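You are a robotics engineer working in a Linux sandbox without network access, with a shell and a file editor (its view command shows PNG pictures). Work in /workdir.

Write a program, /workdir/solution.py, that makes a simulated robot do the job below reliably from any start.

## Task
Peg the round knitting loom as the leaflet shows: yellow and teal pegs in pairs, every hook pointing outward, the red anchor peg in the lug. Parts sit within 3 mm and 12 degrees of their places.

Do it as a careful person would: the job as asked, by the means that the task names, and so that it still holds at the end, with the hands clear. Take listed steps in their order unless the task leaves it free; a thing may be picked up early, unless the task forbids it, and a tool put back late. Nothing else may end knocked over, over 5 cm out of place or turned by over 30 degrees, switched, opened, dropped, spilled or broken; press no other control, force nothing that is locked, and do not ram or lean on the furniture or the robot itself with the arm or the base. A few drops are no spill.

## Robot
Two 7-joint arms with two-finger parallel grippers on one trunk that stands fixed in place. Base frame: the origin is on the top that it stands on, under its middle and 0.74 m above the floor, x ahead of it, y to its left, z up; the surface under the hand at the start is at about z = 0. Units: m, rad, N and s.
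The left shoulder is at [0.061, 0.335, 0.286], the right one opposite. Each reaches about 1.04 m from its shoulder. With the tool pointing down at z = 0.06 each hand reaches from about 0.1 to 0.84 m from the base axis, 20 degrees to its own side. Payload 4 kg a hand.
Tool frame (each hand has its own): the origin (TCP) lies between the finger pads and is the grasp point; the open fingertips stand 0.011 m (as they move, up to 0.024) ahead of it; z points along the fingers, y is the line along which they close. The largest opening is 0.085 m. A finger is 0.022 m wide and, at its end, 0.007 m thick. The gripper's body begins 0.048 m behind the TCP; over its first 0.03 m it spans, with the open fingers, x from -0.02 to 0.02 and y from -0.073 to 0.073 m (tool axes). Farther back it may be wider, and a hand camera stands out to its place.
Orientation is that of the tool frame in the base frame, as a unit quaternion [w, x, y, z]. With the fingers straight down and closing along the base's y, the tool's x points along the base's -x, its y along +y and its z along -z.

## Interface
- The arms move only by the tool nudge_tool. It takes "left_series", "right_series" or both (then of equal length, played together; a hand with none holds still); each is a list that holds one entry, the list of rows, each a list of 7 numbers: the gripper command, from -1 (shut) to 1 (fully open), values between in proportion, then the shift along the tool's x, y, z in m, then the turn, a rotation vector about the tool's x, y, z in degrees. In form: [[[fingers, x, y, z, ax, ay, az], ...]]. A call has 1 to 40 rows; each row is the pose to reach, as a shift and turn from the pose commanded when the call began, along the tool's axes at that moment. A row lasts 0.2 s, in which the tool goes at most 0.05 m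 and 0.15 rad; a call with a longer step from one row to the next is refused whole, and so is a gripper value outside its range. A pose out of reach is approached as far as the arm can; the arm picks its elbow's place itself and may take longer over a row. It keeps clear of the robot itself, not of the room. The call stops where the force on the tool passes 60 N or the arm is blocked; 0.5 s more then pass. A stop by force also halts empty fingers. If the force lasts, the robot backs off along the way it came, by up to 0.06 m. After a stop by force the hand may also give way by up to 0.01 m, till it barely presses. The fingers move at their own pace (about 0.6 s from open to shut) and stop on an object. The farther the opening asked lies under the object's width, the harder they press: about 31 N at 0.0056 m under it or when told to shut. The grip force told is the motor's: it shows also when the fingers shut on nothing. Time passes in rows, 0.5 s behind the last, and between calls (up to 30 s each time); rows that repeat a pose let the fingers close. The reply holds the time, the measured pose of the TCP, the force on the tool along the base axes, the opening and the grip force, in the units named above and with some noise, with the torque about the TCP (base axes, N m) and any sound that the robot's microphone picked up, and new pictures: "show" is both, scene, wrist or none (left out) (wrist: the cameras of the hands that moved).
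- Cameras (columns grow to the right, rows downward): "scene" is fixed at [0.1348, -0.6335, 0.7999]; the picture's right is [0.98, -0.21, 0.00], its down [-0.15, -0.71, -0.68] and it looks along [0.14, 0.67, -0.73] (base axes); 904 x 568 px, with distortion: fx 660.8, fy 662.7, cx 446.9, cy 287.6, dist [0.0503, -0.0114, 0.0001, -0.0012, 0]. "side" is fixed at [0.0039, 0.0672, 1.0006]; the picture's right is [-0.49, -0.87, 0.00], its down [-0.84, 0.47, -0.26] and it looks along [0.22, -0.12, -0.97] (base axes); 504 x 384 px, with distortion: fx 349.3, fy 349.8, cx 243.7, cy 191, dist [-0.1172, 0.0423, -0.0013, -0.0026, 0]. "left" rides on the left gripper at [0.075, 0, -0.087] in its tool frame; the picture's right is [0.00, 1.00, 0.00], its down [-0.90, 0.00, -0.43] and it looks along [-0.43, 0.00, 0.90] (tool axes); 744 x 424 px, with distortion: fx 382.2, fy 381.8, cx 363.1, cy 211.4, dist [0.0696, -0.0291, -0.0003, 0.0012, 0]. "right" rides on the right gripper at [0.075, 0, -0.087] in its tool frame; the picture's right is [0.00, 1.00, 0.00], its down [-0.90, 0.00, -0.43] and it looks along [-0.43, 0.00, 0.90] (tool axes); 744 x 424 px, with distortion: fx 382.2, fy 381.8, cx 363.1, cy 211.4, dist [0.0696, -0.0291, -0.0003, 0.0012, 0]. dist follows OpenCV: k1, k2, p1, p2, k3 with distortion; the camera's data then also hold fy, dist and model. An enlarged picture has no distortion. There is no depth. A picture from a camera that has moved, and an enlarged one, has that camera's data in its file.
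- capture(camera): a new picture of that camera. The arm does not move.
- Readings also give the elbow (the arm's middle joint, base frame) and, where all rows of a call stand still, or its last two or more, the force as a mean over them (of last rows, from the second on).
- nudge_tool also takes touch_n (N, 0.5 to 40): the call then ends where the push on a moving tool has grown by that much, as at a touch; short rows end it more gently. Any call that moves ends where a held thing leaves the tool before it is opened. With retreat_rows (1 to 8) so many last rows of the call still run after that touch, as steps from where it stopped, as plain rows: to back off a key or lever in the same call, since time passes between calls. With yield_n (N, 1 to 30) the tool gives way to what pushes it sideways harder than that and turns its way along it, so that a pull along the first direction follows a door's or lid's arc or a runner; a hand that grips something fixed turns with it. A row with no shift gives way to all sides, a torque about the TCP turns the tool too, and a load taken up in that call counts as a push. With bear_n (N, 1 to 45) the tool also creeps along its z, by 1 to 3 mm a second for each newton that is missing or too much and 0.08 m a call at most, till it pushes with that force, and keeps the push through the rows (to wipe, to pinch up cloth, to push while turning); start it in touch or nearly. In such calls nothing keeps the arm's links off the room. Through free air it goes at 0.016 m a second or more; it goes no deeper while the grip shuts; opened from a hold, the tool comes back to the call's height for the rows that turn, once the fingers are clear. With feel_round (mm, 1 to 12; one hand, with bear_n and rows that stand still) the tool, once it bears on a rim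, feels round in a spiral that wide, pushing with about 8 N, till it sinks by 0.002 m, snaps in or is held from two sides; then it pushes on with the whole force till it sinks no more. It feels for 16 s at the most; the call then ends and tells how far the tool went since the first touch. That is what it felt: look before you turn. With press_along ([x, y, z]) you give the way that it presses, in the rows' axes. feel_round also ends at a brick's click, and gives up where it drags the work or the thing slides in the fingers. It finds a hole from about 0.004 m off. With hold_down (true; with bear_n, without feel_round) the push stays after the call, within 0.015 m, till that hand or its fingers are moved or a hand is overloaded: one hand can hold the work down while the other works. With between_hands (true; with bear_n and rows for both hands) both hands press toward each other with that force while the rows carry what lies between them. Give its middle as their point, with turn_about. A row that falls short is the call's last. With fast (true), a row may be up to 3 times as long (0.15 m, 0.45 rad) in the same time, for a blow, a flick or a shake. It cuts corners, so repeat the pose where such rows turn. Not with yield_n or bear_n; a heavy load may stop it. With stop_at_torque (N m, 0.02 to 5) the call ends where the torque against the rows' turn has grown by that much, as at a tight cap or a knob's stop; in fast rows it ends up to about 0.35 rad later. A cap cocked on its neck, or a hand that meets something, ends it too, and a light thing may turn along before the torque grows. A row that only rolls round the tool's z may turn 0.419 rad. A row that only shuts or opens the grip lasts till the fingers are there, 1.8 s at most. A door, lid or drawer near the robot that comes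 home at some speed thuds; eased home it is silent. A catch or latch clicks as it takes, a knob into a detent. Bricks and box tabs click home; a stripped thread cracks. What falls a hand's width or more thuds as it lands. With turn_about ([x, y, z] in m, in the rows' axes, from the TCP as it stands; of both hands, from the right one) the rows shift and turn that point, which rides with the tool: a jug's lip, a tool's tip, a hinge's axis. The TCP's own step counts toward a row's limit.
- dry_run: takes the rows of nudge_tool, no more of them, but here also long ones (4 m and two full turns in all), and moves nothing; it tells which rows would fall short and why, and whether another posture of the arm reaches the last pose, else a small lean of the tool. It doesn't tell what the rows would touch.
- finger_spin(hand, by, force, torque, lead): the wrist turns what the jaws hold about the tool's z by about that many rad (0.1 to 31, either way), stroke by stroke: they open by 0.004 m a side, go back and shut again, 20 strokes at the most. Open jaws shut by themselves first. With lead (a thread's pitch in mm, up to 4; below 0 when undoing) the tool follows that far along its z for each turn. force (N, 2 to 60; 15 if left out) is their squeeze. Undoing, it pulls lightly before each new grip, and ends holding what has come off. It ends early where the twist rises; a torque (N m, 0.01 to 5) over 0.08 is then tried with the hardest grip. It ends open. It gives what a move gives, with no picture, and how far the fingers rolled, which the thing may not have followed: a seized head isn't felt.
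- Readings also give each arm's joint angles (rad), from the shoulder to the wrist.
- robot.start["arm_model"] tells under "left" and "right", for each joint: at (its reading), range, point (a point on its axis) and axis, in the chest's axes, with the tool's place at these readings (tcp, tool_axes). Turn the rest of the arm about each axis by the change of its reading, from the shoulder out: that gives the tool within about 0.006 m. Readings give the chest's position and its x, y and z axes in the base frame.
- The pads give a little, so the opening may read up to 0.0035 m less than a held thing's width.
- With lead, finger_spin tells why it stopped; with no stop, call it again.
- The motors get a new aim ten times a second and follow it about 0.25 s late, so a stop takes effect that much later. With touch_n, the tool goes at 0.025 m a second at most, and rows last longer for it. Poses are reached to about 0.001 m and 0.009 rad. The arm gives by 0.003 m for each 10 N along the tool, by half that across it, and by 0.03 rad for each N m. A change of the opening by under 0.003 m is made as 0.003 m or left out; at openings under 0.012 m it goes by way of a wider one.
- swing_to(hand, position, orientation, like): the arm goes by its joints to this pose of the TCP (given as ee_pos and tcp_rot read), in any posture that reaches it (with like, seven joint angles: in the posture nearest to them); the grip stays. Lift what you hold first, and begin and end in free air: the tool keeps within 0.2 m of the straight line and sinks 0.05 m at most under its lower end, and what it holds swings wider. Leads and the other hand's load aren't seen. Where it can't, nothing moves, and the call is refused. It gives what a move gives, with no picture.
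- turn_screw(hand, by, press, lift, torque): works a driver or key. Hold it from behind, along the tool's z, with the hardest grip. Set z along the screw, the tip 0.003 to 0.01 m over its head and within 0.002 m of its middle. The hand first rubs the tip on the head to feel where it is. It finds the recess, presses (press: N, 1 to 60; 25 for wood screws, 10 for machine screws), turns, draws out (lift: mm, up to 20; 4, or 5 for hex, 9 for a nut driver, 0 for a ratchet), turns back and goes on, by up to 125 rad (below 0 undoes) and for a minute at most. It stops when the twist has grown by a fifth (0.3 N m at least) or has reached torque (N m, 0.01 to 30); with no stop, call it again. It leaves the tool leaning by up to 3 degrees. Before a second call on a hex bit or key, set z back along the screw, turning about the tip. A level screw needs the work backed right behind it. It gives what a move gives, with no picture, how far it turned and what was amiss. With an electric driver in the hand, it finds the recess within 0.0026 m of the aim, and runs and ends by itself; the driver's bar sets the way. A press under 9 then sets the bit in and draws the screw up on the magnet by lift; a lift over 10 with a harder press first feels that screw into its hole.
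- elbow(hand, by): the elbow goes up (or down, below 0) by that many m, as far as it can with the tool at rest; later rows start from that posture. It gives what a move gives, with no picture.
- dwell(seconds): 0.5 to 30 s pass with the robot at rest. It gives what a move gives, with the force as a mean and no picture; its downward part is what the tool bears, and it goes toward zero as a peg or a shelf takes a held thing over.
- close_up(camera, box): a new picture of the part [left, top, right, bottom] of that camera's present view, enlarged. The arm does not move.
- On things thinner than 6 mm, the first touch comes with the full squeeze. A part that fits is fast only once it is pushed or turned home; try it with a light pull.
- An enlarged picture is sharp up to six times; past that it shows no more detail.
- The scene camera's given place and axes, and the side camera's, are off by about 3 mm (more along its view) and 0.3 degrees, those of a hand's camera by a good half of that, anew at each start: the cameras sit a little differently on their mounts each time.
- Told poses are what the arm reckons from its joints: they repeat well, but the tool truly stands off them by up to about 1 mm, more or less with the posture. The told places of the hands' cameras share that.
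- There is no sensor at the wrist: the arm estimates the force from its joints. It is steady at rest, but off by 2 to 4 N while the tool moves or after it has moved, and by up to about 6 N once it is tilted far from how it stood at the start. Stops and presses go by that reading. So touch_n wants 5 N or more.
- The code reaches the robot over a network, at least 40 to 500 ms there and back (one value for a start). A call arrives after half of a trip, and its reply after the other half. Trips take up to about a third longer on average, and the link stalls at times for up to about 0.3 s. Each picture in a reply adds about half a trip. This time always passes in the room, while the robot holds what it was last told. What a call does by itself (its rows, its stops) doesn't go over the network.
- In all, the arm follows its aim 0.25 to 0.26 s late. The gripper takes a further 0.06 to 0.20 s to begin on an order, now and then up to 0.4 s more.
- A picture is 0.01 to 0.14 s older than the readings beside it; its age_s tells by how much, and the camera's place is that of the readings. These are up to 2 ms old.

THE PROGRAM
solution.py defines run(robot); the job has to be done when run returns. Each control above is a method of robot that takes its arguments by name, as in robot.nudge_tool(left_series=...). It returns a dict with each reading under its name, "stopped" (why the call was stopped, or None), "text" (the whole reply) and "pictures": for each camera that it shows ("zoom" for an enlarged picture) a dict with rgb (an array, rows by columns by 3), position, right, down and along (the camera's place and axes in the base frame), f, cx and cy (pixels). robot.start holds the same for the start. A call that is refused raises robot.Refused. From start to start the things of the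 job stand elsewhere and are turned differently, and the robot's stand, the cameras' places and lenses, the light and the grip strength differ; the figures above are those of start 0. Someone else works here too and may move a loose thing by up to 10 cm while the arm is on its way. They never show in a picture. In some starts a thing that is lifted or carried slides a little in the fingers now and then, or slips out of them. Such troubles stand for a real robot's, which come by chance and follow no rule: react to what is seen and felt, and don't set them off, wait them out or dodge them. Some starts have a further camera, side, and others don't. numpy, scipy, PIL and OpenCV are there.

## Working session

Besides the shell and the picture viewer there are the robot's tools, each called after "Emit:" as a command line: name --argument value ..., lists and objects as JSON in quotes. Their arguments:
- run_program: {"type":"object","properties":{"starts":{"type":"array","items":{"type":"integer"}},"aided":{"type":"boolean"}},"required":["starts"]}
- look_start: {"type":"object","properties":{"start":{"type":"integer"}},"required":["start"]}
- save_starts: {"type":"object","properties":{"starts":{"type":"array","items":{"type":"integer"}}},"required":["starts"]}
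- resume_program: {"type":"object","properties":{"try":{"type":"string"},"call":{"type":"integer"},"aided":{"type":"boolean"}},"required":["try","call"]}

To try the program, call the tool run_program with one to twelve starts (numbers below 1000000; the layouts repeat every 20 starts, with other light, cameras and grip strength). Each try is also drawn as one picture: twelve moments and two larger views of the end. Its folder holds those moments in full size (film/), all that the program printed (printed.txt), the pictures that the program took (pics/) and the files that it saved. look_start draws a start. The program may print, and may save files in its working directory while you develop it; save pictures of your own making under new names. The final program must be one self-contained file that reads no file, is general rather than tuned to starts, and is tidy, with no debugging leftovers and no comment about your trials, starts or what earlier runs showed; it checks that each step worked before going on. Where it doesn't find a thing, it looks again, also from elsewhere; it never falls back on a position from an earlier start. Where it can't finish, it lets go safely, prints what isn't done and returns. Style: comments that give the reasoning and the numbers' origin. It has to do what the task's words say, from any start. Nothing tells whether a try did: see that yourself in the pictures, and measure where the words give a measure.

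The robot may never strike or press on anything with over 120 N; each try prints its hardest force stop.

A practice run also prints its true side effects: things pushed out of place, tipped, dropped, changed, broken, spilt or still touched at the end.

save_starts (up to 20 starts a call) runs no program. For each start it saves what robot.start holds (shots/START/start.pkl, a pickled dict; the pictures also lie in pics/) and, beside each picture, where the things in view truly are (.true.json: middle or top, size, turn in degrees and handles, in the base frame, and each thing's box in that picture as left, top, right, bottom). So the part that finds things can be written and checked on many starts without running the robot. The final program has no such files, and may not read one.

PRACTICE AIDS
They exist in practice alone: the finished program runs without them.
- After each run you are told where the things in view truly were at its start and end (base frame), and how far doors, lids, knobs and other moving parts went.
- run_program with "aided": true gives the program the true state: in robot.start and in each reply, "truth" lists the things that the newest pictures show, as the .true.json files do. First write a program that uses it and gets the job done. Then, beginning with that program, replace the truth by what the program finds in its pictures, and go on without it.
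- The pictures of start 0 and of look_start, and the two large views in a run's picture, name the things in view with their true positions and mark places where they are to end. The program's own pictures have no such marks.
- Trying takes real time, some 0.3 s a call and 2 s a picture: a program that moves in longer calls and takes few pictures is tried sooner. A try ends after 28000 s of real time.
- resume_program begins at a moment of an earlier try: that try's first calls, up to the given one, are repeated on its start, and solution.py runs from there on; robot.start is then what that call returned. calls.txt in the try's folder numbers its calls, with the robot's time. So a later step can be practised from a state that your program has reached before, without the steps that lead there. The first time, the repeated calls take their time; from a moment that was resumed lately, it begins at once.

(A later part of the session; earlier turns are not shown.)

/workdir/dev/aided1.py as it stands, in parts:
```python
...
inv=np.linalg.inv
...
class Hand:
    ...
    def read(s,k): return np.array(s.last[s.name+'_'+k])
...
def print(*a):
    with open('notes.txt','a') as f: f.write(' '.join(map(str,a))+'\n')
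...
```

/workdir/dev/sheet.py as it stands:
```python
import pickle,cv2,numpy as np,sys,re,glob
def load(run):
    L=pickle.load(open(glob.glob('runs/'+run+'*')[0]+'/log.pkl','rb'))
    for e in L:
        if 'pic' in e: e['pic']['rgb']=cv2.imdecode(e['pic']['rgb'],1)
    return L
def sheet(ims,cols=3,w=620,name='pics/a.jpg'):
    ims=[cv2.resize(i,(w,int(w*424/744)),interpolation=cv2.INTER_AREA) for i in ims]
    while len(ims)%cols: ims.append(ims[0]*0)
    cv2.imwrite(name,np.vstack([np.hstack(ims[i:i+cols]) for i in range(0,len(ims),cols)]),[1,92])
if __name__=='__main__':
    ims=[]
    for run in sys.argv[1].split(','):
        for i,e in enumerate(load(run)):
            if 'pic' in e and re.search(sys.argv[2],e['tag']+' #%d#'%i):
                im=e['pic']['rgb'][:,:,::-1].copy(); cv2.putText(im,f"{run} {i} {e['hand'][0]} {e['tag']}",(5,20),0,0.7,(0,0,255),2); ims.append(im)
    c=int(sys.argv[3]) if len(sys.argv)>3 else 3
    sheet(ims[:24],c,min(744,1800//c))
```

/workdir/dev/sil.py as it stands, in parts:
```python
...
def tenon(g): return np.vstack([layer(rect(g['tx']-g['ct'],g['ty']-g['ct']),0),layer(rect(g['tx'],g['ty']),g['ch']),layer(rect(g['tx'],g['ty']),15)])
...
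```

View /workdir/pics/a.jpg

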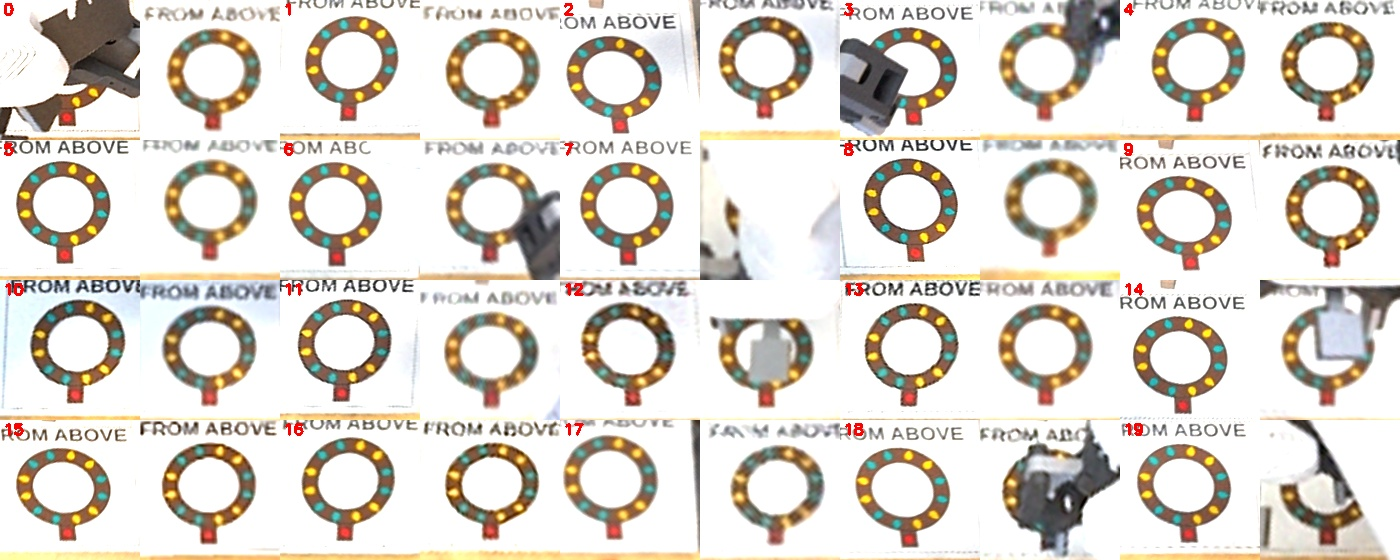

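View /workdir/pics/b.png

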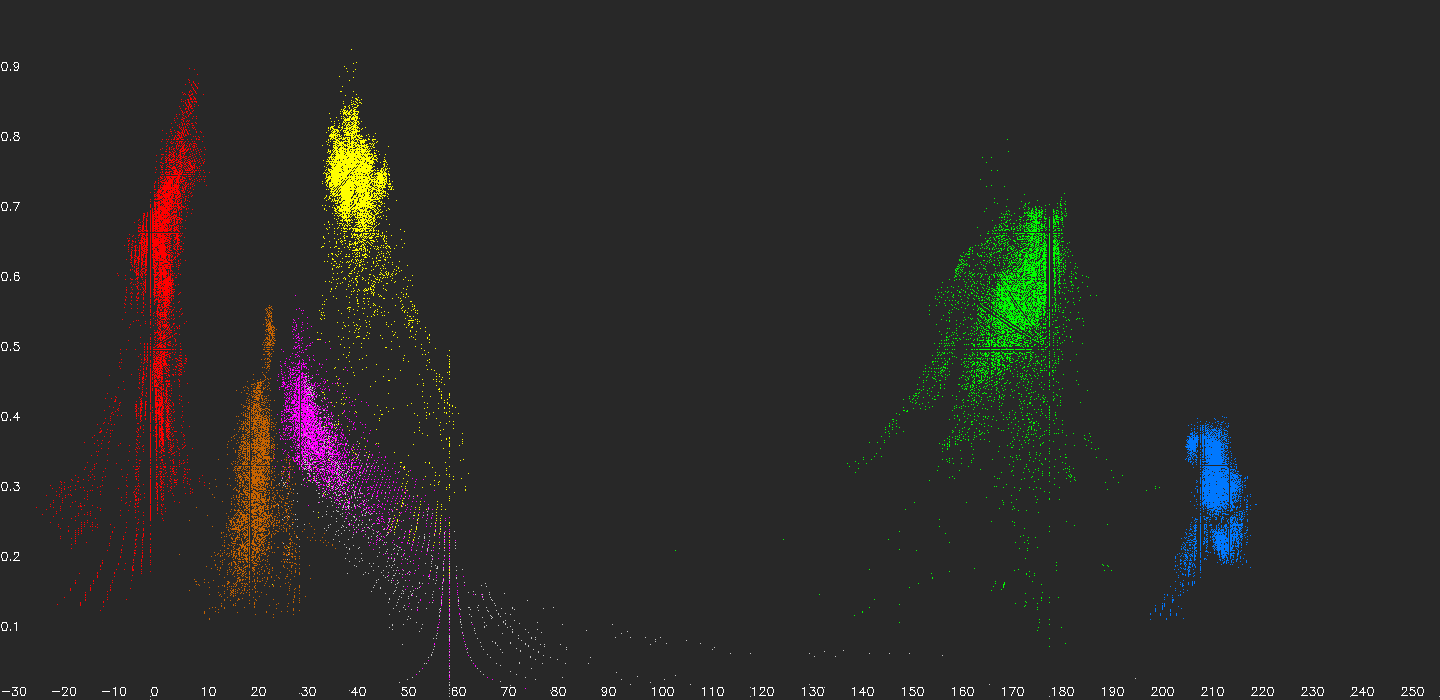

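```bash
mkdir -p /workdir/src; cd /workdir; cat > src/a_head.py <<'E'
"""Peg the round knitting loom: six yellow pegs, six teal pegs, then the red anchor peg.

Everything is found with the two hand cameras. The parts' shapes are known, so a pose is measured
by fitting a shape's outline to the edges in a picture. A peg is taken by its head, measured in
the fingers in the same picture as its socket, and let go only once it is felt and seen to be home.
A peg that has fallen is lifted by its shaft and handed, head first, to the other hand.

Poses are 4 x 4 matrices in the base frame. Lengths are in m unless they are scaled by MM, and
angles are in degrees unless they are joint angles.
"""
import itertools

import cv2
import numpy as np
from numpy.linalg import inv, norm
from scipy import ndimage
from scipy.optimize import linear_sum_assignment
from scipy.spatial.transform import Rotation

MM = 1e-3
X, Y, Z = np.eye(3)


class Setback(Exception):
    """A step did not work. The message says what was seen or felt."""


# ---------------------------------------------------------------------------------------- geometry

def pose(rotation=np.eye(3), position=(0, 0, 0)):
    T = np.eye(4)
    T[:3, :3], T[:3, 3] = rotation, position
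    return T


def shift(vector):
    return pose(position=vector)


def turn(vector):
    """The pose that turns by a rotation vector."""
    return pose(Rotation.from_rotvec(vector, degrees=True).as_matrix())


def turn_of(T):
    return Rotation.from_matrix(T[:3, :3]).as_rotvec(degrees=True)


def apply(T, points):
    return points @ T[:3, :3].T + T[:3, 3]


def heading(vector):
    return np.degrees(np.arctan2(vector[1], vector[0]))


def tilt(T):
    return np.degrees(np.arccos(np.clip(T[2, 2], -1, 1)))


def upright(position, yaw):
    return shift(position) @ turn(Z * yaw)


def pointing_down(azimuth, lean):
    """A tool that points down, with its camera on the side `azimuth` and leaning toward it."""
    return turn(Z * azimuth) @ turn(Y * lean) @ turn(X * 180)


def ramp(value, low, high):
    return np.clip((value - low) / (high - low), 0, 1)


def circle(radius, count=32):
    angles = np.arange(count) * 2 * np.pi / count
    return radius * np.c_[np.cos(angles), np.sin(angles)]


def rectangle(half_x, half_y):
    return np.array([[1, 1], [-1, 1], [-1, -1], [1, -1]]) * [half_x, half_y]


def layers(*sections):
    """The points of flat sections, each given as (xy, z) in mm."""
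    return np.vstack([np.c_[xy, np.full(len(xy), z)] for xy, z in sections]) * MM


# ----------------------------------------------------------------------------------------- the kit
# All sizes were measured on the parts themselves, in enlarged pictures from several sides.

class PegShape:
    """A peg as three convex pieces: tenon, shaft and head.

    Its frame lies at the tenon's tip, with z along the shaft and x across the tenon's thin side,
    which is the way that a hook points.
    """
    TENON = 14 * MM

    def __init__(self, *head):
        self.pieces = [layers((rectangle(1.5, 3.24), 0), (rectangle(2.83, 4.57), 1.25),
                              (rectangle(2.83, 4.57), 15)),
                       layers((circle(6), 14), (circle(6), head[0][1] + 1)),
                       layers(*head)]
        self.length = head[-1][1] * MM
        self.width = 2 * self.pieces[2][:, 1].max()
        shaft = layers(*[(circle(6, 12), z) for z in np.arange(14, head[0][1], 3)])
        self.surface = np.vstack([self.pieces[0], shaft, self.pieces[2]])

    def outline(self, view, T, sunk):
        """Points on the silhouette (in the peg's frame) and its outward normals in the picture.

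        A peg that is `sunk` in a socket shows no tenon.
        """
        hulls = []
        for piece in self.pieces[sunk:]:
            uv = view.project(apply(T, piece))
            order = cv2.convexHull(uv.astype(np.float32), returnPoints=False).ravel()
            order = np.r_[order, order[0]]
            side = np.diff(uv[order], axis=0)
            length = norm(side, axis=1)
            normal = side[:, ::-1] * [1, -1] / length[:, None]
            way = np.r_[0, np.cumsum(length)]
            at = np.arange(0.01, way[-1], 0.7 * MM * view.scale(T))
            points = np.c_[tuple(np.interp(at, way, column) for column in piece[order].T)]
            hulls.append((points, normal[np.searchsorted(way, at) - 1],
                          normal, (normal * uv[order[1:]]).sum(1)))
        shown = []
        for hull in hulls:
            uv = view.project(apply(T, hull[0]))
            shown.append(np.all([(uv @ other[2].T - other[3]).max(1) > 1
                                 for other in hulls if other is not hull], axis=0))
        return tuple(np.vstack([hull[k][keep] for hull, keep in zip(hulls, shown)]) for k in (0, 1))


HOOK = np.array([[11.8, 0.6], [11.1, 1.54], [3.35, 6.55], [1.95, 6.75], [-2.83, 6.31],
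                 [-4.23, 5.61], [-7.28, 0.8]])
HOOK = np.vstack([HOOK, HOOK * [1, -1]])
LOOM_PEG = PegShape((HOOK, 52.8), (HOOK, 57.4), (HOOK * 0.91, 58))
ANCHOR_PEG = PegShape((circle(6), 32.9), (circle(9.55), 36.3), (circle(9.55), 40.3), (circle(8), 42))

# The leaflet's steps 2, 3 and 4, in their order.
SHAPES = {"yellow": LOOM_PEG, "teal": LOOM_PEG, "red": ANCHOR_PEG}

# The ring's frame lies in the middle of its top face, with the lug on -x. The leaflet's view from
# above shows, anticlockwise from the lug, two yellow pegs and two teal ones, three times over.
# Each place is the pose of a peg that is home, with its hook outward.
SOCKETS = [(("yellow", "teal")[k // 2 % 2],
            turn(Z * (195 + 30 * k)) @ shift([65 * MM, 0, -PegShape.TENON])) for k in range(12)]
SOCKETS.append(("red", turn(Z * 180) @ shift([93.4 * MM, 0, -PegShape.TENON])))

# Heights over the table: the board's mat, the racks' tops and the ring's top.
MAT, RACK_TOP, RING_TOP = 9 * MM, 27 * MM, 31 * MM
RING_OUTER, RING_INNER = 79.2, 50.65


class RingShape:
    """The ring's edges: both borders of the chamfers on its two rims and round its sockets."""

    def __init__(self):
        points, downhill = [], []
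        for radius, z, sense in ((RING_OUTER - 2, 0, 1), (RING_OUTER, -2, 1),
                                 (RING_INNER + 2, 0, -1), (RING_INNER, -2, -1)):
            points.append(layers((circle(radius, 120), z)))
            downhill.append(layers((circle(sense / MM, 120), 0)))
        walls = [([s, t], [-s, 0]) for s in (-1, 1) for t in (-0.6, -0.2, 0.2, 0.6)]
        walls += [([t, s], [0, -s]) for s in (-1, 1) for t in (-0.5, 0, 0.5)]
        spots, inward = np.array(walls).transpose(1, 0, 2)
        for (_, socket), (chamfer, z) in itertools.product(SOCKETS, ((1.35, 14), (0, 12.5))):
            points.append(apply(socket, layers((spots * [3.07, 4.77] - inward * chamfer, z))))
            downhill.append(layers((inward / MM, 0)) @ socket[:3, :3].T)
        self.points, self.downhill = np.vstack(points), np.vstack(downhill)

    def outline(self, view, T, sunk):
        """The edge points that can be seen, and the edges' normals in the picture."""
        sight = apply(inv(T), view.camera[:3, 3]) - self.points
        # The chamfers slope at about 45 degrees, so their lower borders hide from flatter views.
        shown = (self.points[:, 2] > -MM) | ((sight * self.downhill).sum(1) > -0.6 * sight[:, 2])
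        points, along = self.points[shown], np.cross(Z, self.downhill[shown])
        side = view.project(apply(T, points + along * MM)) - view.project(apply(T, points))
        return points, side[:, ::-1] * [1, -1] / norm(side, axis=1)[:, None]


RING = RingShape()


def furniture():
    """Points on top of all that stands still, in the ring's frame: what the hands must miss."""
    def slab(x, y, half_x, half_y, height):
        xs, ys = (np.linspace(-half, half, int(half / 1.5) + 1) for half in (half_x, half_y))
        return np.array(list(itertools.product(x + xs, y + ys))), (height - RING_TOP) / MM

    parts = [(circle(radius, 160), 0) for radius in np.linspace(RING_INNER, RING_OUTER, 10)]
    parts += [slab(-93.4, 0, 14.2, 14.2, RING_TOP),                              # lug
              slab(45, 0, 160, 410, MAT),                                        # board
              slab(70, -175, 13, 18, RACK_TOP)]                                  # anchor's holder
    parts += [slab(x, y, 13, 66, RACK_TOP) for x in (0, -70) for y in (-220, 220)]
    parts += [(circle(6.5, 12) + [x, y], -4) for x, y in rectangle(43.5, 75.3)]  # ring's posts
    across = np.arange(-230, 231, 10)
    parts += [(np.c_[np.full(len(across), 222 + 0.7 * z), across], z - 31)       # leaflet
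              for z in range(0, 275, 10)]
    return layers(*parts)


class Peg:
    def __init__(self, colour, T, sunk):
        self.colour, self.shape, self.pose, self.sunk = colour, SHAPES[colour], T, sunk

    @property
    def middle(self):
        return apply(self.pose, Z * self.shape.length / 2)

    @property
    def stands(self):
        return tilt(self.pose) < 12


# ---------------------------------------------------------------------------------------- the hand

# The hand camera in the tool frame, as the robot's description gives it.
MOUNT = shift([0.075, 0, -0.087]) @ turn(Y * -25.5) @ turn(Z * 90)
FINGERTIP = 24 * MM


def hand_boxes(opening):
    """The hand as boxes (low corner, high corner) in the tool frame, measured in pictures of it.

    The first six are the fingers, whose tips draw back by 13 mm as they open fully.
    """
    gap, back = opening / 2 / MM, 13 * (opening / 0.085) ** 2
    finger = np.array([[[-11, gap, -14], [11, gap + 7, 24]],            # pad
                       [[-7.5, gap, -14], [7.5, gap + 13.5, 18]],       # the pad's back
                       [[-14, 0.5 * gap, -32], [14, gap + 34, -11]]])   # links
    finger[:, :, 2] -= back
    body = [[[-20, -70, -78], [20, 70, -32]],        # knuckles
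            [[-55, -43, -330], [43, 43, -78]],       # housing and wrist
            [[0, -16, -118], [100, 16, -78]],        # camera
            [[0, -48, -165], [80, 48, -135]]]        # the wrist's vision module
    return np.vstack([finger, np.sort(finger * [1, -1, 1], axis=1), body]) * MM


def corners(box):
    return np.array(list(itertools.product(*box.T)))


E
cat > src/b_vision.py <<'E'
# ---------------------------------------------------------------------------------------- pictures

# Pictures are flattened onto a map of the table: cells of 2 mm, rows along y, columns along x.
CELL, MAP_CORNER, MAP_SIZE = 2 * MM, np.array([0.0, -0.7]), (350, 700)


class View:
    """An enlarged picture from a hand's camera; such pictures have no distortion."""

    def __init__(self, hand, picture):
        self.hand, self.tool = hand, hand.pose
        self.f, self.centre = picture["f"], np.array([picture["cx"], picture["cy"]])
        self.rgb = picture["rgb"].astype(np.float32) / 255
        self.colours = colour_maps(self.rgb)
        self.open = np.ones(self.rgb.shape[:2], np.uint8)
        for box in hand_boxes(hand.width)[:6]:
            self.blank(self.open, apply(self.tool, corners(box)))

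    @property
    def camera(self):
        return self.tool @ self.hand.mount

    def project(self, points):
        local = apply(inv(self.camera), points)
        return self.centre + self.f * local[..., :2] / np.maximum(local[..., 2:], 0.01)

    def scale(self, T):
        """Pixels per m at the pose T."""
        return self.f / max((inv(self.camera) @ T)[2, 3], 0.05)

    def blank(self, mask, points):
        hull = cv2.convexHull(np.round(self.project(points)).astype(np.int32))
        cv2.fillConvexPoly(mask, hull, 0)

    def without(self, pegs):
        """The part of the picture that neither the fingers nor these pegs cover."""
        mask = self.open.copy()
        for peg in pegs:
            for piece in peg.shape.pieces[peg.sunk:]:
                # Widened by 2 mm, for the error of a pose that was measured from elsewhere.
                self.blank(mask, np.vstack([apply(peg.pose, piece) + step * 2 * MM
                                            for step in (X, -X, Y, -Y, Z)]))
        return mask

    def flatten(self, image, height):
        """The image as it falls on the map, for things at that height."""
        lens = np.array([[self.f, 0, self.centre[0]], [0, self.f, self.centre[1]], [0, 0, 1]])
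        cells = np.array([[CELL, 0, MAP_CORNER[0]], [0, CELL, MAP_CORNER[1]],
                          [0, 0, height], [0, 0, 1]])
        return cv2.warpPerspective(image.astype(np.float32), lens @ inv(self.camera)[:3] @ cells,
                                   MAP_SIZE, flags=cv2.INTER_LINEAR | cv2.WARP_INVERSE_MAP)

    def edges(self, uv, normals, reach, colour):
        """The edges within `reach` pixels along each normal: their offsets and strengths (0 to 1).

        With a colour, an edge counts as far as that colour lies inside it and not outside.
        """
        offsets = np.arange(-reach - 4, reach + 4.01, 0.5)
        line = uv[:, None] + offsets[:, None] * normals[:, None]
        across = (normals[:, ::-1] * [1, -1])[:, None]

        def profile(image):
            return np.mean([cv2.remap(image, (line + k * across).astype(np.float32), None,
                                      cv2.INTER_LINEAR, borderMode=cv2.BORDER_REPLICATE)
                            for k in (-1, 0, 1)], axis=0)

        rgb = profile(self.rgb)
        slope = norm(ndimage.gaussian_filter1d(rgb, 1.8, axis=1, order=1), axis=2)
        before, after = np.roll(slope, 1, 1), np.roll(slope, -1, 1)
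        peak = (slope > before) & (slope >= after) & (np.abs(offsets) <= reach)
        # Contrast is taken relative to the brightness, so that shade and sun count alike.
        strength = peak * ramp(slope / (rgb.max(2) + 0.15), 0.006, 0.04)
        if colour:
            share = profile(self.colours[colour])
            strength *= ramp(np.roll(share, 6, 1) - np.roll(share, -6, 1), -0.02, 0.5)
        # A parabola through the three samples round a peak places it between them.
        return offsets + (before - after) / np.minimum(before - 2 * slope + after, -1e-9) / 4, strength


def colour_maps(rgb):
    """How surely (0 to 1) each pixel shows a peg of each colour, or the blue mat.

    Measured hues: red -5 to 8, ring 14 to 29, racks and table from 27, yellow 36 to 50, teal 150
    to 185 and mat 200 to 218. Yellow differs from wood in (G - B) / R: 0.5 against 0.3 at most.
    """
    smooth = cv2.GaussianBlur(rgb, (0, 0), 0.8)
    hue, saturation, value = cv2.split(cv2.cvtColor(smooth, cv2.COLOR_RGB2HSV))
    lit = ramp(value, 0.05, 0.12)

    def near(middle, full, none):
        return lit * ramp(np.abs((hue - middle + 180) % 360 - 180), none, full)

    yellowness = (smooth[..., 1] - smooth[..., 2]) / (value + 0.01)
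    return {"yellow": near(50, 18, 24) * ramp(yellowness, 0.27, 0.42),
            "teal": near(160, 28, 38) * ramp(saturation, 0.12, 0.3),
            "red": near(-10, 18, 24) * ramp(saturation, 0.2, 0.4),
            "mat": near(215, 20, 30) * ramp(saturation, 0.04, 0.12)}


def fit(views, shape, start, spread, colour=None, sunk=False, pivot=0.0, masks=None):
    """Move a shape from the pose `start` until its outline lies on the edges in the views.

    `spread` tells how far off the start may be: mm along and degrees about the shape's own axes,
    at the point `pivot` up its z. Every outline point is drawn to the edges near it, and "near"
    shrinks step by step to a quarter of a millimetre, which sheds the false ones. Returns the
    pose, and the share of the outline that found an edge.
    """
    def posed(state):
        step = state * spread
        return start @ shift(step[:3] * MM + Z * pivot) @ turn(step[3:]) @ shift(-Z * pivot)

    masks = masks or [view.open for view in views]
    state, support = np.zeros(6), 0.0
    widest = max(max(spread[:3]), 0.5 * max(spread[3:5]), 0.15 * spread[5])
    for near in np.r_[np.geomspace(widest, 0.25, 7), 0.25]:
        T, nudged = posed(state), [posed(state + 0.01 * unit) for unit in np.eye(6)]
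        rates, pulls, weights = [], [], []
        for view, mask in zip(views, masks):
            points, normals = shape.outline(view, T, sunk)
            uv = view.project(apply(T, points))
            seen = ndimage.map_coordinates(mask, uv.T[::-1], order=0) > 0
            if not seen.any():
                continue
            points, normals, uv = points[seen], normals[seen], uv[seen]
            per_mm = view.scale(T) * MM
            width = max(near * per_mm, 0.6)
            offsets, strength = view.edges(uv, normals, int(3 * width) + 1, colour)
            strength = strength * np.exp(-0.5 * (offsets / width) ** 2)
            total = strength.sum(1)
            pulls.append((strength * offsets).sum(1) / (total + 1e-6) / width)
            weights.append(total / (total + 0.2))
            rates.append(np.c_[tuple(((view.project(apply(N, points)) - uv) * normals).sum(1)
                                     for N in nudged)] / 0.01 / width)
        if sum(map(len, weights)) < 30:
            return start, 0.0
        rate, pull, weight = map(np.concatenate, (rates, pulls, weights))
        support = ramp(weight, 0, 0.6).mean()
        # The prior is strong only in the last steps, where false edges no longer pull.
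        prior = (0.25 / near) ** 2
        state += np.linalg.solve(rate.T * weight @ rate + prior * np.eye(6),
                                 rate.T * weight @ pull - prior * state)
    return posed(state), support


def colour_on_map(views, masks, colour, heights):
    """For each cell of the map, the mean of a colour over these heights and how often it was seen."""
    total, seen = 0, 0
    for view, mask in zip(views, masks):
        for height in heights:
            total = total + view.flatten(view.colours[colour] * mask, height)
            seen = seen + view.flatten(mask, height)
    return total / np.maximum(seen, 0.5 * len(heights)), seen / len(heights)


def peaks(score, least, apart):
    """The places (x, y) of the map's highest scores, best first."""
    score, found = score.copy(), []
    while score.max() > least:
        cell = cv2.minMaxLoc(score)[3]
        found.append(MAP_CORNER + CELL * np.array(cell))
        cv2.circle(score, cell, round(apart / CELL), 0, -1)
    return found


def band_mean(image, inner, outer):
    """The mean of the map over a ring of these radii (mm) round each cell."""
    cells = np.arange(-50, 51) * CELL / MM
    radius = np.hypot(*np.meshgrid(cells, cells))
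    kernel = ((radius >= inner) & (radius <= outer)).astype(np.float32)
    return cv2.filter2D(image, -1, kernel / kernel.sum())


def spot_ring(views):
    """Where the mat shows a ring-shaped gap: mat in the middle and all round, none between."""
    mat, seen = colour_on_map(views, [view.open for view in views], "mat", [RING_TOP])
    other = np.minimum(seen, 1) * (1 - mat)
    score = band_mean(mat, 0, 45) * band_mean(other, 53, 77) * band_mean(mat, 84, 96)
    return [np.r_[xy, RING_TOP] for xy in peaks(score, 0.15, 0.1)]


def measure_ring(view, middle, pegs):
    """The ring's pose from a close view, given only its rough middle."""
    mask = view.without(pegs)
    # The twelve sockets give the yaw but for a multiple of 30 degrees.
    ring, support = max((fit([view], RING, upright(middle, yaw), [4, 4, 2, 0.05, 0.05, 4], masks=[mask])
                         for yaw in range(-15, 15, 5)), key=lambda result: result[1])
    # The lug settles the rest: there is no mat just inside its border, and a dark hole in it.
    def lug_score(T):
        def mean(image, xy):
            uv = view.project(apply(T @ SOCKETS[-1][1], layers((xy, 14))))
            return ndimage.map_coordinates(image, uv.T[::-1], order=0, cval=1).mean()
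        grey = view.rgb.max(2)
        return ((1 - mean(view.colours["mat"], circle(10)))
                * (1 - mean(grey, circle(1.5)) / mean(grey, circle(10))))
    ring = max((ring @ turn(Z * yaw) for yaw in range(0, 360, 30)), key=lug_score)
    return ring, support if lug_score(ring) > 0.1 else 0.0


def spot_racked(views, colour, known):
    """The loom pegs of this colour, other than the known ones, that stand in the racks."""
    masks = [view.without(known) for view in views]
    heights = RACK_TOP + np.arange(4, 45, 5) * MM
    score = band_mean(colour_on_map(views, masks, colour, heights)[0], 0, 5)
    found = []
    for xy in peaks(score, 0.35, 0.02):
        tip = np.r_[xy, RACK_TOP - PegShape.TENON]
        T, support = max((fit(views, LOOM_PEG, upright(tip, yaw), [2, 2, 0.3, 0.3, 0.3, 15],
                              colour, sunk=True) for yaw in range(0, 360, 90)),
                         key=lambda result: result[1])
        found.append((Peg(colour, upright(T[:3, 3], heading(T[:, 0])), sunk=True), support, score[tuple(np.round((xy-MAP_CORNER)/CELL).astype(int)[::-1])]))
    return found


E
cat > dev/off.py <<'E'
import sys,glob,pickle,time,types
sys.path.insert(0,'dev')
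from sheet import load,sheet
for _f in ('a_head','b_vision'): exec(compile(open(f'src/{_f}.py').read(),_f,'exec'))
np.set_printoptions(precision=2,suppress=True,linewidth=200)
class FH:
    def __init__(s): s.mount=MOUNT.copy()
def mk(e,H,told=False):
    p=dict(e['pic']); h=H[e['hand']]
    if 'dist' in p:
        K=np.array([[p['f'],0,p['cx']],[0,p['fy'],p['cy']],[0,0,1]]); K2=K.copy(); K2[1,1]=p['f']
        p['rgb']=cv2.undistort(p['rgb'],K,p['dist'],None,K2)
    h.pose=pose(Rotation.from_matrix(np.c_[p['right'],p['down'],p['along']]).as_matrix(),p['position'])@inv(MOUNT) if told else e['pose']
    h.width=float(e['width']); return View(h,p)
def ringtruth(L): 
    r=[np.array(t['centre']) for e in L for t in e.get('truth') or [] if t['name']=='loom ring'][0]+[.014,0,0]; r[2]=.031; return r
def img(v): return (v.rgb[:,:,::-1]*255).astype('u1').copy()
def draw(im,v,shape,T,sunk=False,col=(0,255,0)):
    for u,w in v.project(apply(T,shape.outline(v,T,sunk)[0])):
        if abs(u)<2000 and abs(w)<2000: cv2.circle(im,(int(u*16),int(w*16)),10,col,-1,cv2.LINE_AA,4)
    return im
RUNS=[r[5:] for r in sorted(glob.glob('runs/00[67]_*'))]
E
cat > dev/t1.py <<'E'
exec(open('dev/off.py').read())
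ims=[]
for run in RUNS:
    L=load(run); H={'left':FH(),'right':FH()}; r=ringtruth(L); t=time.time()
    S=[mk(e,H) for e in L if e['tag']=='survey']
    c=spot_ring(S); print(run,[(x-r)*1e3 for x in c])
    for e in L:
        if e['tag']=='ring':
            v=mk(e,H); T,s=measure_ring(v,c[0],[]); print('   ',e['hand'],(T[:3,3]-r)*1e3,turn_of(T),round(s,2))
    for col in ('yellow','teal'):
        F=spot_racked(S,col,[]); print('  ',col,' '.join('(%d,%d,%d|%.2f %.2f)'%(*((p.pose[:2,3]-r[:2])*1e3),heading(p.pose[:,0]),s,sc) for p,s,sc in F))
    print(time.time()-t)
    if run in RUNS[4:7]:
        for v in (S[0],S[3],v,mk([e for e in L if e['tag']=='lift R'][0],H),mk([e for e in L if e['tag']=='held T165'][0],H)):
            im=img(v); im[v.open==0,2]=160
            m=np.dstack([v.colours['teal']+.4*v.colours['mat'],v.colours['teal']+v.colours['yellow'],v.colours['red']+v.colours['yellow']]); ims+=[im,(np.clip(m,0,1)*255).astype('u1')]
sheet(ims,6,310)
E
python3 dev/t1.py
```

```text
006_start1 [array([2., 2., 0.]), array([  58., -236.,    0.]), array([  42., -114.,    0.]), array([ 56., 228.,   0.]), array([-14., 124.,   0.]), array([168., -78.,   0.]), array([ 162., -346.,    0.]), array([164., 204.,   0.]), array([170.,  46.,   0.]), array([170., 312.,   0.]), array([ -60., -294.,    0.]), array([-54., 310.,   0.]), array([ 166., -218.,    0.]), array([  34., -348.,    0.]), array([ 50., 366.,   0.]), array([ -58., -112.,    0.]), array([82., 94.,  0.]), array([-66., 210.,   0.])]
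    left [-1.54  1.45 -2.64] [0.   0.02 0.21] 0.94
    left [-0.86 -1.19 -2.82] [ 0.02 -0.   -0.  ] 0.94
    right [-0.27 -0.65 -4.46] [ 0.05 -0.03  0.03] 0.92
    right [-0.73  0.9  -4.7 ] [-0.05 -0.01  0.1 ] 0.94
   yellow (0,-264,-176|0.98 0.99) (0,-219,-176|0.93 0.92) (-70,174,-178|0.78 0.86) (-69,-219,-175|0.95 0.85) (0,264,175|0.63 0.69) (283,-29,-174|0.45 0.64) (-70,265,63|0.63 0.61) (292,-3,-64|0.41 0.59) (257,-27,-167|0.39 0.49) (265,-97,-158|0.49 0.43) (291,-157,50|0.24 0.42) (253,2,-78|0.24 0.38)
   teal (-68,-264,-176|0.95 0.97) (-69,-175,-179|0.94 0.94) (0,-174,-178|0.96 0.93) (0,174,-178|0.89 0.91) (266,-39,171|0.45 0.80) (0,219,-176|0.77 0.77) (-69,219,-179|0.80 0.69) (294,22,130|0.19 0.46) (292,-134,-175|0.18 0.45) (280,-106,-169|0.18 0.44) (-76,-278,92|0.33 0.38)
4.360706329345703
006_start6 [array([4., 0., 0.]), array([  40., -114.,    0.]), array([  58., -214.,    0.]), array([ 60., 216.,   0.]), array([ -4., 118.,   0.]), array([ 174., -292.,    0.]), array([172., 134.,   0.]), array([114.,  36.,   0.]), array([164., 350.,   0.]), array([ -48., -306.,    0.]), array([ -60., -104.,    0.]), array([ 100., -366.,    0.]), array([ 158., -172.,    0.]), array([176., 234.,   0.]), array([176., -68.,   0.]), array([ 58., 366.,   0.]), array([-50., 224.,   0.]), array([ -50., -206.,    0.]), array([-86.,  60.,   0.])]
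    left [-1.17  0.8  -3.73] [-0.03  0.01  0.08] 0.91
    left [ 0.06 -0.78 -3.91] [0.02 0.02 0.19] 0.94
    right [-1.83  0.01 -5.41] [ 0.02 -0.02  0.15] 0.92
    right [ 0.22  0.85 -5.53] [-0.06 -0.02  0.02] 0.93
   yellow (-69,264,178|0.96 0.97) (0,263,175|0.88 0.96) (-69,173,178|0.94 0.80) (-68,-218,-9|0.76 0.69) (0,-218,-179|0.62 0.61) (0,-263,179|0.64 0.56) (-88,276,-20|0.40 0.37)
   teal (0,173,176|0.94 0.96) (-68,-173,177|0.98 0.92) (-69,-262,176|0.98 0.92) (0,218,177|0.95 0.92) (1,-173,175|0.92 0.91) (-69,218,173|0.95 0.89) (-56,-264,-19|0.47 0.43) (268,157,-69|0.43 0.41) (268,139,-32|0.56 0.38)
3.6922037601470947
007_start1 [array([2., 2., 0.]), array([  58., -236.,    0.]), array([  42., -114.,    0.]), array([ 56., 228.,   0.]), array([-12., 124.,   0.]), array([168., -78.,   0.]), array([ 162., -348.,    0.]), array([164., 204.,   0.]), array([170.,  46.,   0.]), array([168., 312.,   0.]), array([ -60., -294.,    0.]), array([-54., 310.,   0.]), array([ 166., -220.,    0.]), array([  34., -348.,    0.]), array([ 50., 366.,   0.]), array([ -58., -112.,    0.]), array([-64., 210.,   0.])]
    left [-1.51  0.96 -2.89] [-0.02  0.04 -0.09] 0.94
    left [-0.92 -1.16 -2.76] [ 0.01  0.01 -0.06] 0.93
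    right [-0.02 -0.57 -4.51] [ 0.04 -0.02  0.06] 0.93
    right [-0.76  0.98 -4.47] [-0.05  0.01 -0.05] 0.94
   yellow (1,-264,-177|0.98 0.98) (1,-219,-176|0.92 0.93) (-69,175,-179|0.75 0.87) (-68,-219,-175|0.96 0.86) (0,264,177|0.65 0.68) (283,-29,-174|0.45 0.64) (-70,264,46|0.59 0.61) (292,-1,109|0.38 0.59) (258,-27,-179|0.42 0.48) (265,-97,-158|0.48 0.43) (291,-157,51|0.23 0.42) (253,2,-78|0.25 0.38)
   teal (-68,-264,-170|0.94 0.96) (-69,-175,179|0.96 0.94) (0,-174,-177|0.96 0.94) (0,174,-179|0.88 0.91) (266,-39,171|0.43 0.80) (0,219,-176|0.76 0.76) (-69,219,-179|0.78 0.69) (294,22,130|0.18 0.46) (291,-128,-2|0.15 0.44) (280,-106,-175|0.20 0.44) (-77,-280,82|0.24 0.37)
4.384143829345703
007_start2 [array([2., 0., 0.]), array([  58., -228.,    0.]), array([  38., -116.,    0.]), array([ 56., 212.,   0.]), array([-14., 114.,   0.]), array([164.,  90.,   0.]), array([168., 222.,   0.]), array([174., -10.,   0.]), array([ 164., -350.,    0.]), array([162., 358.,   0.]), array([ 178., -176.,    0.]), array([ 50., 372.,   0.]), array([-80., -62.,   0.]), array([  50., -366.,    0.]), array([-56., 308.,   0.]), array([ -54., -286.,    0.]), array([-54., 208.,   0.]), array([ -52., -170.,    0.]), array([-98.,  58.,   0.])]
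    left [-0.91  0.99 -0.82] [0.05 0.03 0.03] 0.87
    left [-0.48 -0.96 -0.61] [-0.05  0.1  -0.  ] 0.9
    right [-0.62  0.42 -5.24] [0.05 0.06 0.22] 0.9
    right [ 0.1   1.3  -5.29] [-0.01 -0.05  0.33] 0.9
   yellow (-2,265,-179|0.98 0.94) (1,-264,179|0.85 0.80) (1,-219,177|0.79 0.76) (-71,264,-178|0.95 0.73) (-68,-219,179|0.78 0.69) (-71,174,178|0.64 0.61) (293,-128,-1|0.30 0.41) (286,-149,-113|0.20 0.41) (-82,265,-173|0.42 0.38)
   teal (1,-174,178|0.83 0.95) (-68,-264,177|0.83 0.93) (-1,219,-178|0.87 0.93) (-68,-174,176|0.85 0.87) (-72,219,-179|0.87 0.78) (0,174,-176|0.78 0.75) (272,-163,-108|0.21 0.42) (288,-109,65|0.17 0.37)
3.9914133548736572
007_start3 [array([2., 2., 0.]), array([  56., -230.,    0.]), array([164., -58.,   0.]), array([  36., -114.,    0.]), array([ 58., 210.,   0.]), array([-10., 114.,   0.]), array([170., 218.,   0.]), array([164., 102.,   0.]), array([ 162., -352.,    0.]), array([164., 358.,   0.]), array([ 176., -178.,    0.]), array([-76., -62.,   0.]), array([  52., -368.,    0.]), array([ 50., 374.,   0.]), array([-50., 218.,   0.]), array([ -58., -288.,    0.]), array([ -56., -170.,    0.]), array([-60., 366.,   0.]), array([-96.,  62.,   0.])]
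    left [ 1.14  1.52 -5.67] [ 0.01 -0.01 -0.02] 0.92
    left [-1.97  0.97 -5.61] [-0.04  0.05 -0.05] 0.9
    right [-2.1  -0.74 -3.18] [-0.06  0.08  0.  ] 0.8
    right [-0.49  1.55 -3.31] [ 0.01  0.03 -0.01] 0.83
   yellow (1,267,179|0.97 0.97) (-2,-219,-179|0.82 0.94) (-68,267,-179|0.97 0.91) (-1,-264,-177|0.95 0.91) (-68,177,-179|0.87 0.86) (-71,-219,-179|0.96 0.84) (291,-130,-14|0.22 0.38) (288,-152,3|0.32 0.38)
   teal (1,222,-177|0.90 0.99) (-68,222,-179|0.97 0.98) (-72,-174,-179|0.91 0.96) (-1,-174,179|0.83 0.95) (-71,-264,179|0.96 0.92) (-2,176,177|0.70 0.83) (276,-165,114|0.29 0.41) (289,-107,-61|0.21 0.39)
3.690807819366455
007_start4 [array([2., 2., 0.]), array([  58., -236.,    0.]), array([  38., -118.,    0.]), array([ 42., 118.,   0.]), array([ 56., 228.,   0.]), array([ 172., -126.,    0.]), array([168., 270.,   0.]), array([ 162., -354.,    0.]), array([166., 152.,   0.]), array([172.,  -6.,   0.]), array([-58., 108.,   0.]), array([-54., 310.,   0.]), array([160., 370.,   0.]), array([ -60., -290.,    0.]), array([  52., -368.,    0.]), array([ 170., -254.,    0.]), array([ 50., 374.,   0.]), array([-54., 208.,   0.]), array([ -62., -110.,    0.])]
    left [-0.8   0.36 -2.88] [0.04 0.05 0.04] 0.84
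    left [-0.73  0.75 -2.82] [-0.03  0.09 -0.  ] 0.84
    right [-0.1  -1.92 -1.41] [-0.05  0.06 -0.17] 0.81
    right [-1.99  1.07 -1.61] [ 0.01  0.04 -0.01] 0.8
   yellow (0,-221,-178|0.88 0.97) (0,265,-178|0.81 0.97) (0,-266,-177|0.91 0.97) (-71,-221,-179|0.84 0.96) (-70,265,-178|0.96 0.91) (-70,174,177|0.93 0.90) (296,-146,1|0.47 0.49) (274,-164,-85|0.26 0.45) (264,-96,-18|0.37 0.42) (-86,262,-3|0.38 0.37)
   teal (-71,-266,-177|0.99 0.96) (-1,-176,179|0.94 0.95) (-72,-176,179|0.87 0.94) (0,174,179|0.89 0.88) (-1,219,-178|0.84 0.87) (-70,219,-176|0.81 0.83) (296,-124,-174|0.47 0.48) (270,-36,-89|0.22 0.48) (275,-104,-102|0.31 0.42) (264,-173,-7|0.43 0.41) (252,-106,77|0.33 0.36)
4.15079140663147
007_start5 [array([0., 0., 0.]), array([  60., -234.,    0.]), array([ -14., -110.,    0.]), array([ 56., 212.,   0.]), array([-10., 112.,   0.]), array([100., -68.,   0.]), array([166., 222.,   0.]), array([166., 104.,   0.]), array([ 164., -354.,    0.]), array([160., 358.,   0.]), array([ 178., -174.,    0.]), array([ 50., 372.,   0.]), array([  50., -370.,    0.]), array([174.,   4.,   0.]), array([-58., 310.,   0.]), array([ -50., -226.,    0.]), array([-56., 210.,   0.]), array([ -66., -344.,    0.]), array([-96.,  60.,   0.])]
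    left [-1.52  4.25 -3.63] [ 0.06  0.06 -0.04] 0.89
    left [-2.63 -1.37 -3.36] [-0.04  0.08  0.05] 0.9
    right [ 0.1   0.54 -3.55] [-0.02  0.03 -0.02] 0.92
    right [ 1.18 -0.7  -3.45] [-0.03 -0.01  0.02] 0.91
   yellow (-3,266,-179|0.96 0.99) (2,-264,-175|0.87 0.98) (1,-220,-177|0.96 0.98) (-73,266,-178|0.98 0.96) (-68,-219,-178|0.99 0.96) (-73,176,-178|0.83 0.87) (295,-130,1|0.37 0.48) (281,-153,-90|0.16 0.47) (-84,267,1|0.50 0.37) (253,-159,3|0.18 0.36)
   teal (1,-174,176|0.87 0.99) (-3,221,-179|0.91 0.97) (-68,-174,-179|0.85 0.97) (-68,-264,179|0.98 0.95) (-73,221,-179|0.87 0.95) (0,178,-174|0.58 0.76) (267,-170,164|0.45 0.43) (293,-108,5|0.32 0.43) (256,25,153|0.33 0.41) (-85,-269,10|0.36 0.36)
4.058866739273071
007_start7 [array([ 4., -2.,  0.]), array([  58., -222.,    0.]), array([  38., -112.,    0.]), array([ 58., 218.,   0.]), array([ -4., 120.,   0.]), array([ 172., -288.,    0.]), array([174., 132.,   0.]), array([112.,  34.,   0.]), array([164., 352.,   0.]), array([ 100., -370.,    0.]), array([ 180., -164.,    0.]), array([ -50., -308.,    0.]), array([176., 232.,   0.]), array([ 58., 366.,   0.]), array([-48., 224.,   0.]), array([178., -64.,   0.]), array([-68., -92.,   0.]), array([-84.,  58.,   0.]), array([   2., -394.,    0.])]
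    left [-0.58  1.96 -4.42] [-0.    0.04  0.18] 0.83
    left [-1.03 -2.35 -4.44] [-0.07  0.07  0.18] 0.84
    right [ 1.57 -2.14 -6.34] [-0.02  0.01 -0.04] 0.86
    right [-2.38 -0.48 -6.64] [-0.06  0.01 -0.03] 0.86
   yellow (-1,265,178|0.91 0.98) (-71,265,179|0.99 0.96) (-70,175,178|0.95 0.87) (1,-222,-177|0.74 0.73) (0,-266,-178|0.75 0.70) (-70,-221,-175|0.80 0.63) (-52,174,-179|0.36 0.36)
   teal (0,175,178|0.93 0.96) (0,220,178|0.99 0.94) (-70,220,175|0.98 0.89) (-70,-176,-173|0.82 0.88) (0,-175,-164|0.68 0.87) (-68,-266,-178|0.85 0.86) (-56,216,-64|0.34 0.42) (-55,-267,-15|0.38 0.36)
3.579613208770752
007_start8 [array([2., 4., 0.]), array([  56., -232.,    0.]), array([  44., -112.,    0.]), array([ 54., 228.,   0.]), array([ 46., 116.,   0.]), array([ 166., -266.,    0.]), array([168., -78.,   0.]), array([164., 206.,   0.]), array([170.,  44.,   0.]), array([ -60., -294.,    0.]), array([-56., 310.,   0.]), array([168., 312.,   0.]), array([-54., 108.,   0.]), array([ 52., 368.,   0.]), array([  34., -346.,    0.]), array([-56., 208.,   0.]), array([ -56., -114.,    0.]), array([ 158., -366.,    0.])]
    left [-2.68  1.94 -3.87] [0.08 0.   0.02] 0.81
    left [ 0.2  -1.67 -3.02] [ 0.05  0.03 -0.51] 0.37
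    right [-1.94 -0.42 -3.62] [0.02 0.03 0.02] 0.87
    right [ 0.57  2.21 -3.83] [ 0.02 -0.02 -0.08] 0.87
   yellow (-70,-218,-177|0.97 0.99) (0,-263,-178|0.91 0.99) (-2,-218,-178|0.78 0.96) (-69,175,177|0.73 0.96) (1,265,-175|0.73 0.90) (-71,264,-178|0.75 0.79) (283,-27,-170|0.46 0.65) (292,-2,-8|0.34 0.61) (254,-24,-139|0.44 0.52) (265,-95,-158|0.53 0.50) (285,-143,116|0.25 0.46) (0,-244,-77|0.37 0.44) (252,4,-75|0.22 0.38) (282,-173,7|0.18 0.37) (-76,-226,108|0.43 0.36)
   teal (-70,-263,-172|0.94 0.98) (0,176,179|0.71 0.94) (-70,-173,-178|0.88 0.93) (0,-173,-177|0.87 0.90) (-69,220,179|0.71 0.85) (0,220,-171|0.69 0.84) (266,-37,167|0.34 0.78) (279,-115,82|0.23 0.43) (294,24,99|0.17 0.42) (296,-131,-4|0.35 0.41) (0,197,-77|0.23 0.35)
4.372515439987183
007_start9 [array([2., 0., 0.]), array([  56., -234.,    0.]), array([ -12., -110.,    0.]), array([ 60., 212.,   0.]), array([ -8., 112.,   0.]), array([ 170., -228.,    0.]), array([100., -68.,   0.]), array([170., 174.,   0.]), array([ 160., -356.,    0.]), array([164., 356.,   0.]), array([168.,  56.,   0.]), array([-50., 224.,   0.]), array([  50., -370.,    0.]), array([ 52., 370.,   0.]), array([ -56., -282.,    0.]), array([-94.,  60.,   0.]), array([ 182., -126.,    0.]), array([-66., 346.,   0.]), array([ -62., -382.,    0.])]
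    left [ 0.98 -0.47 -3.54] [ 0.02 -0.06 -0.1 ] 0.88
    left [ 0.86  0.76 -3.13] [ 0.01  0.04 -0.09] 0.9
    right [-0.8  -2.63 -5.68] [0.   0.07 0.06] 0.89
    right [-2.61  2.47 -6.03] [0.01 0.02 0.04] 0.87
   yellow (-1,-265,178|0.86 0.97) (-1,-220,178|0.77 0.95) (-67,266,178|0.98 0.95) (1,266,178|0.93 0.94) (-71,-220,179|0.97 0.83) (-68,176,-179|0.95 0.83) (-83,270,133|0.36 0.36) (281,-147,86|0.21 0.35)
   teal (1,221,177|0.98 0.97) (-68,221,-179|0.89 0.97) (-71,-265,177|0.86 0.96) (1,176,179|0.93 0.96) (0,-175,173|0.72 0.82) (-71,-175,175|0.68 0.78)
3.5774497985839844
```

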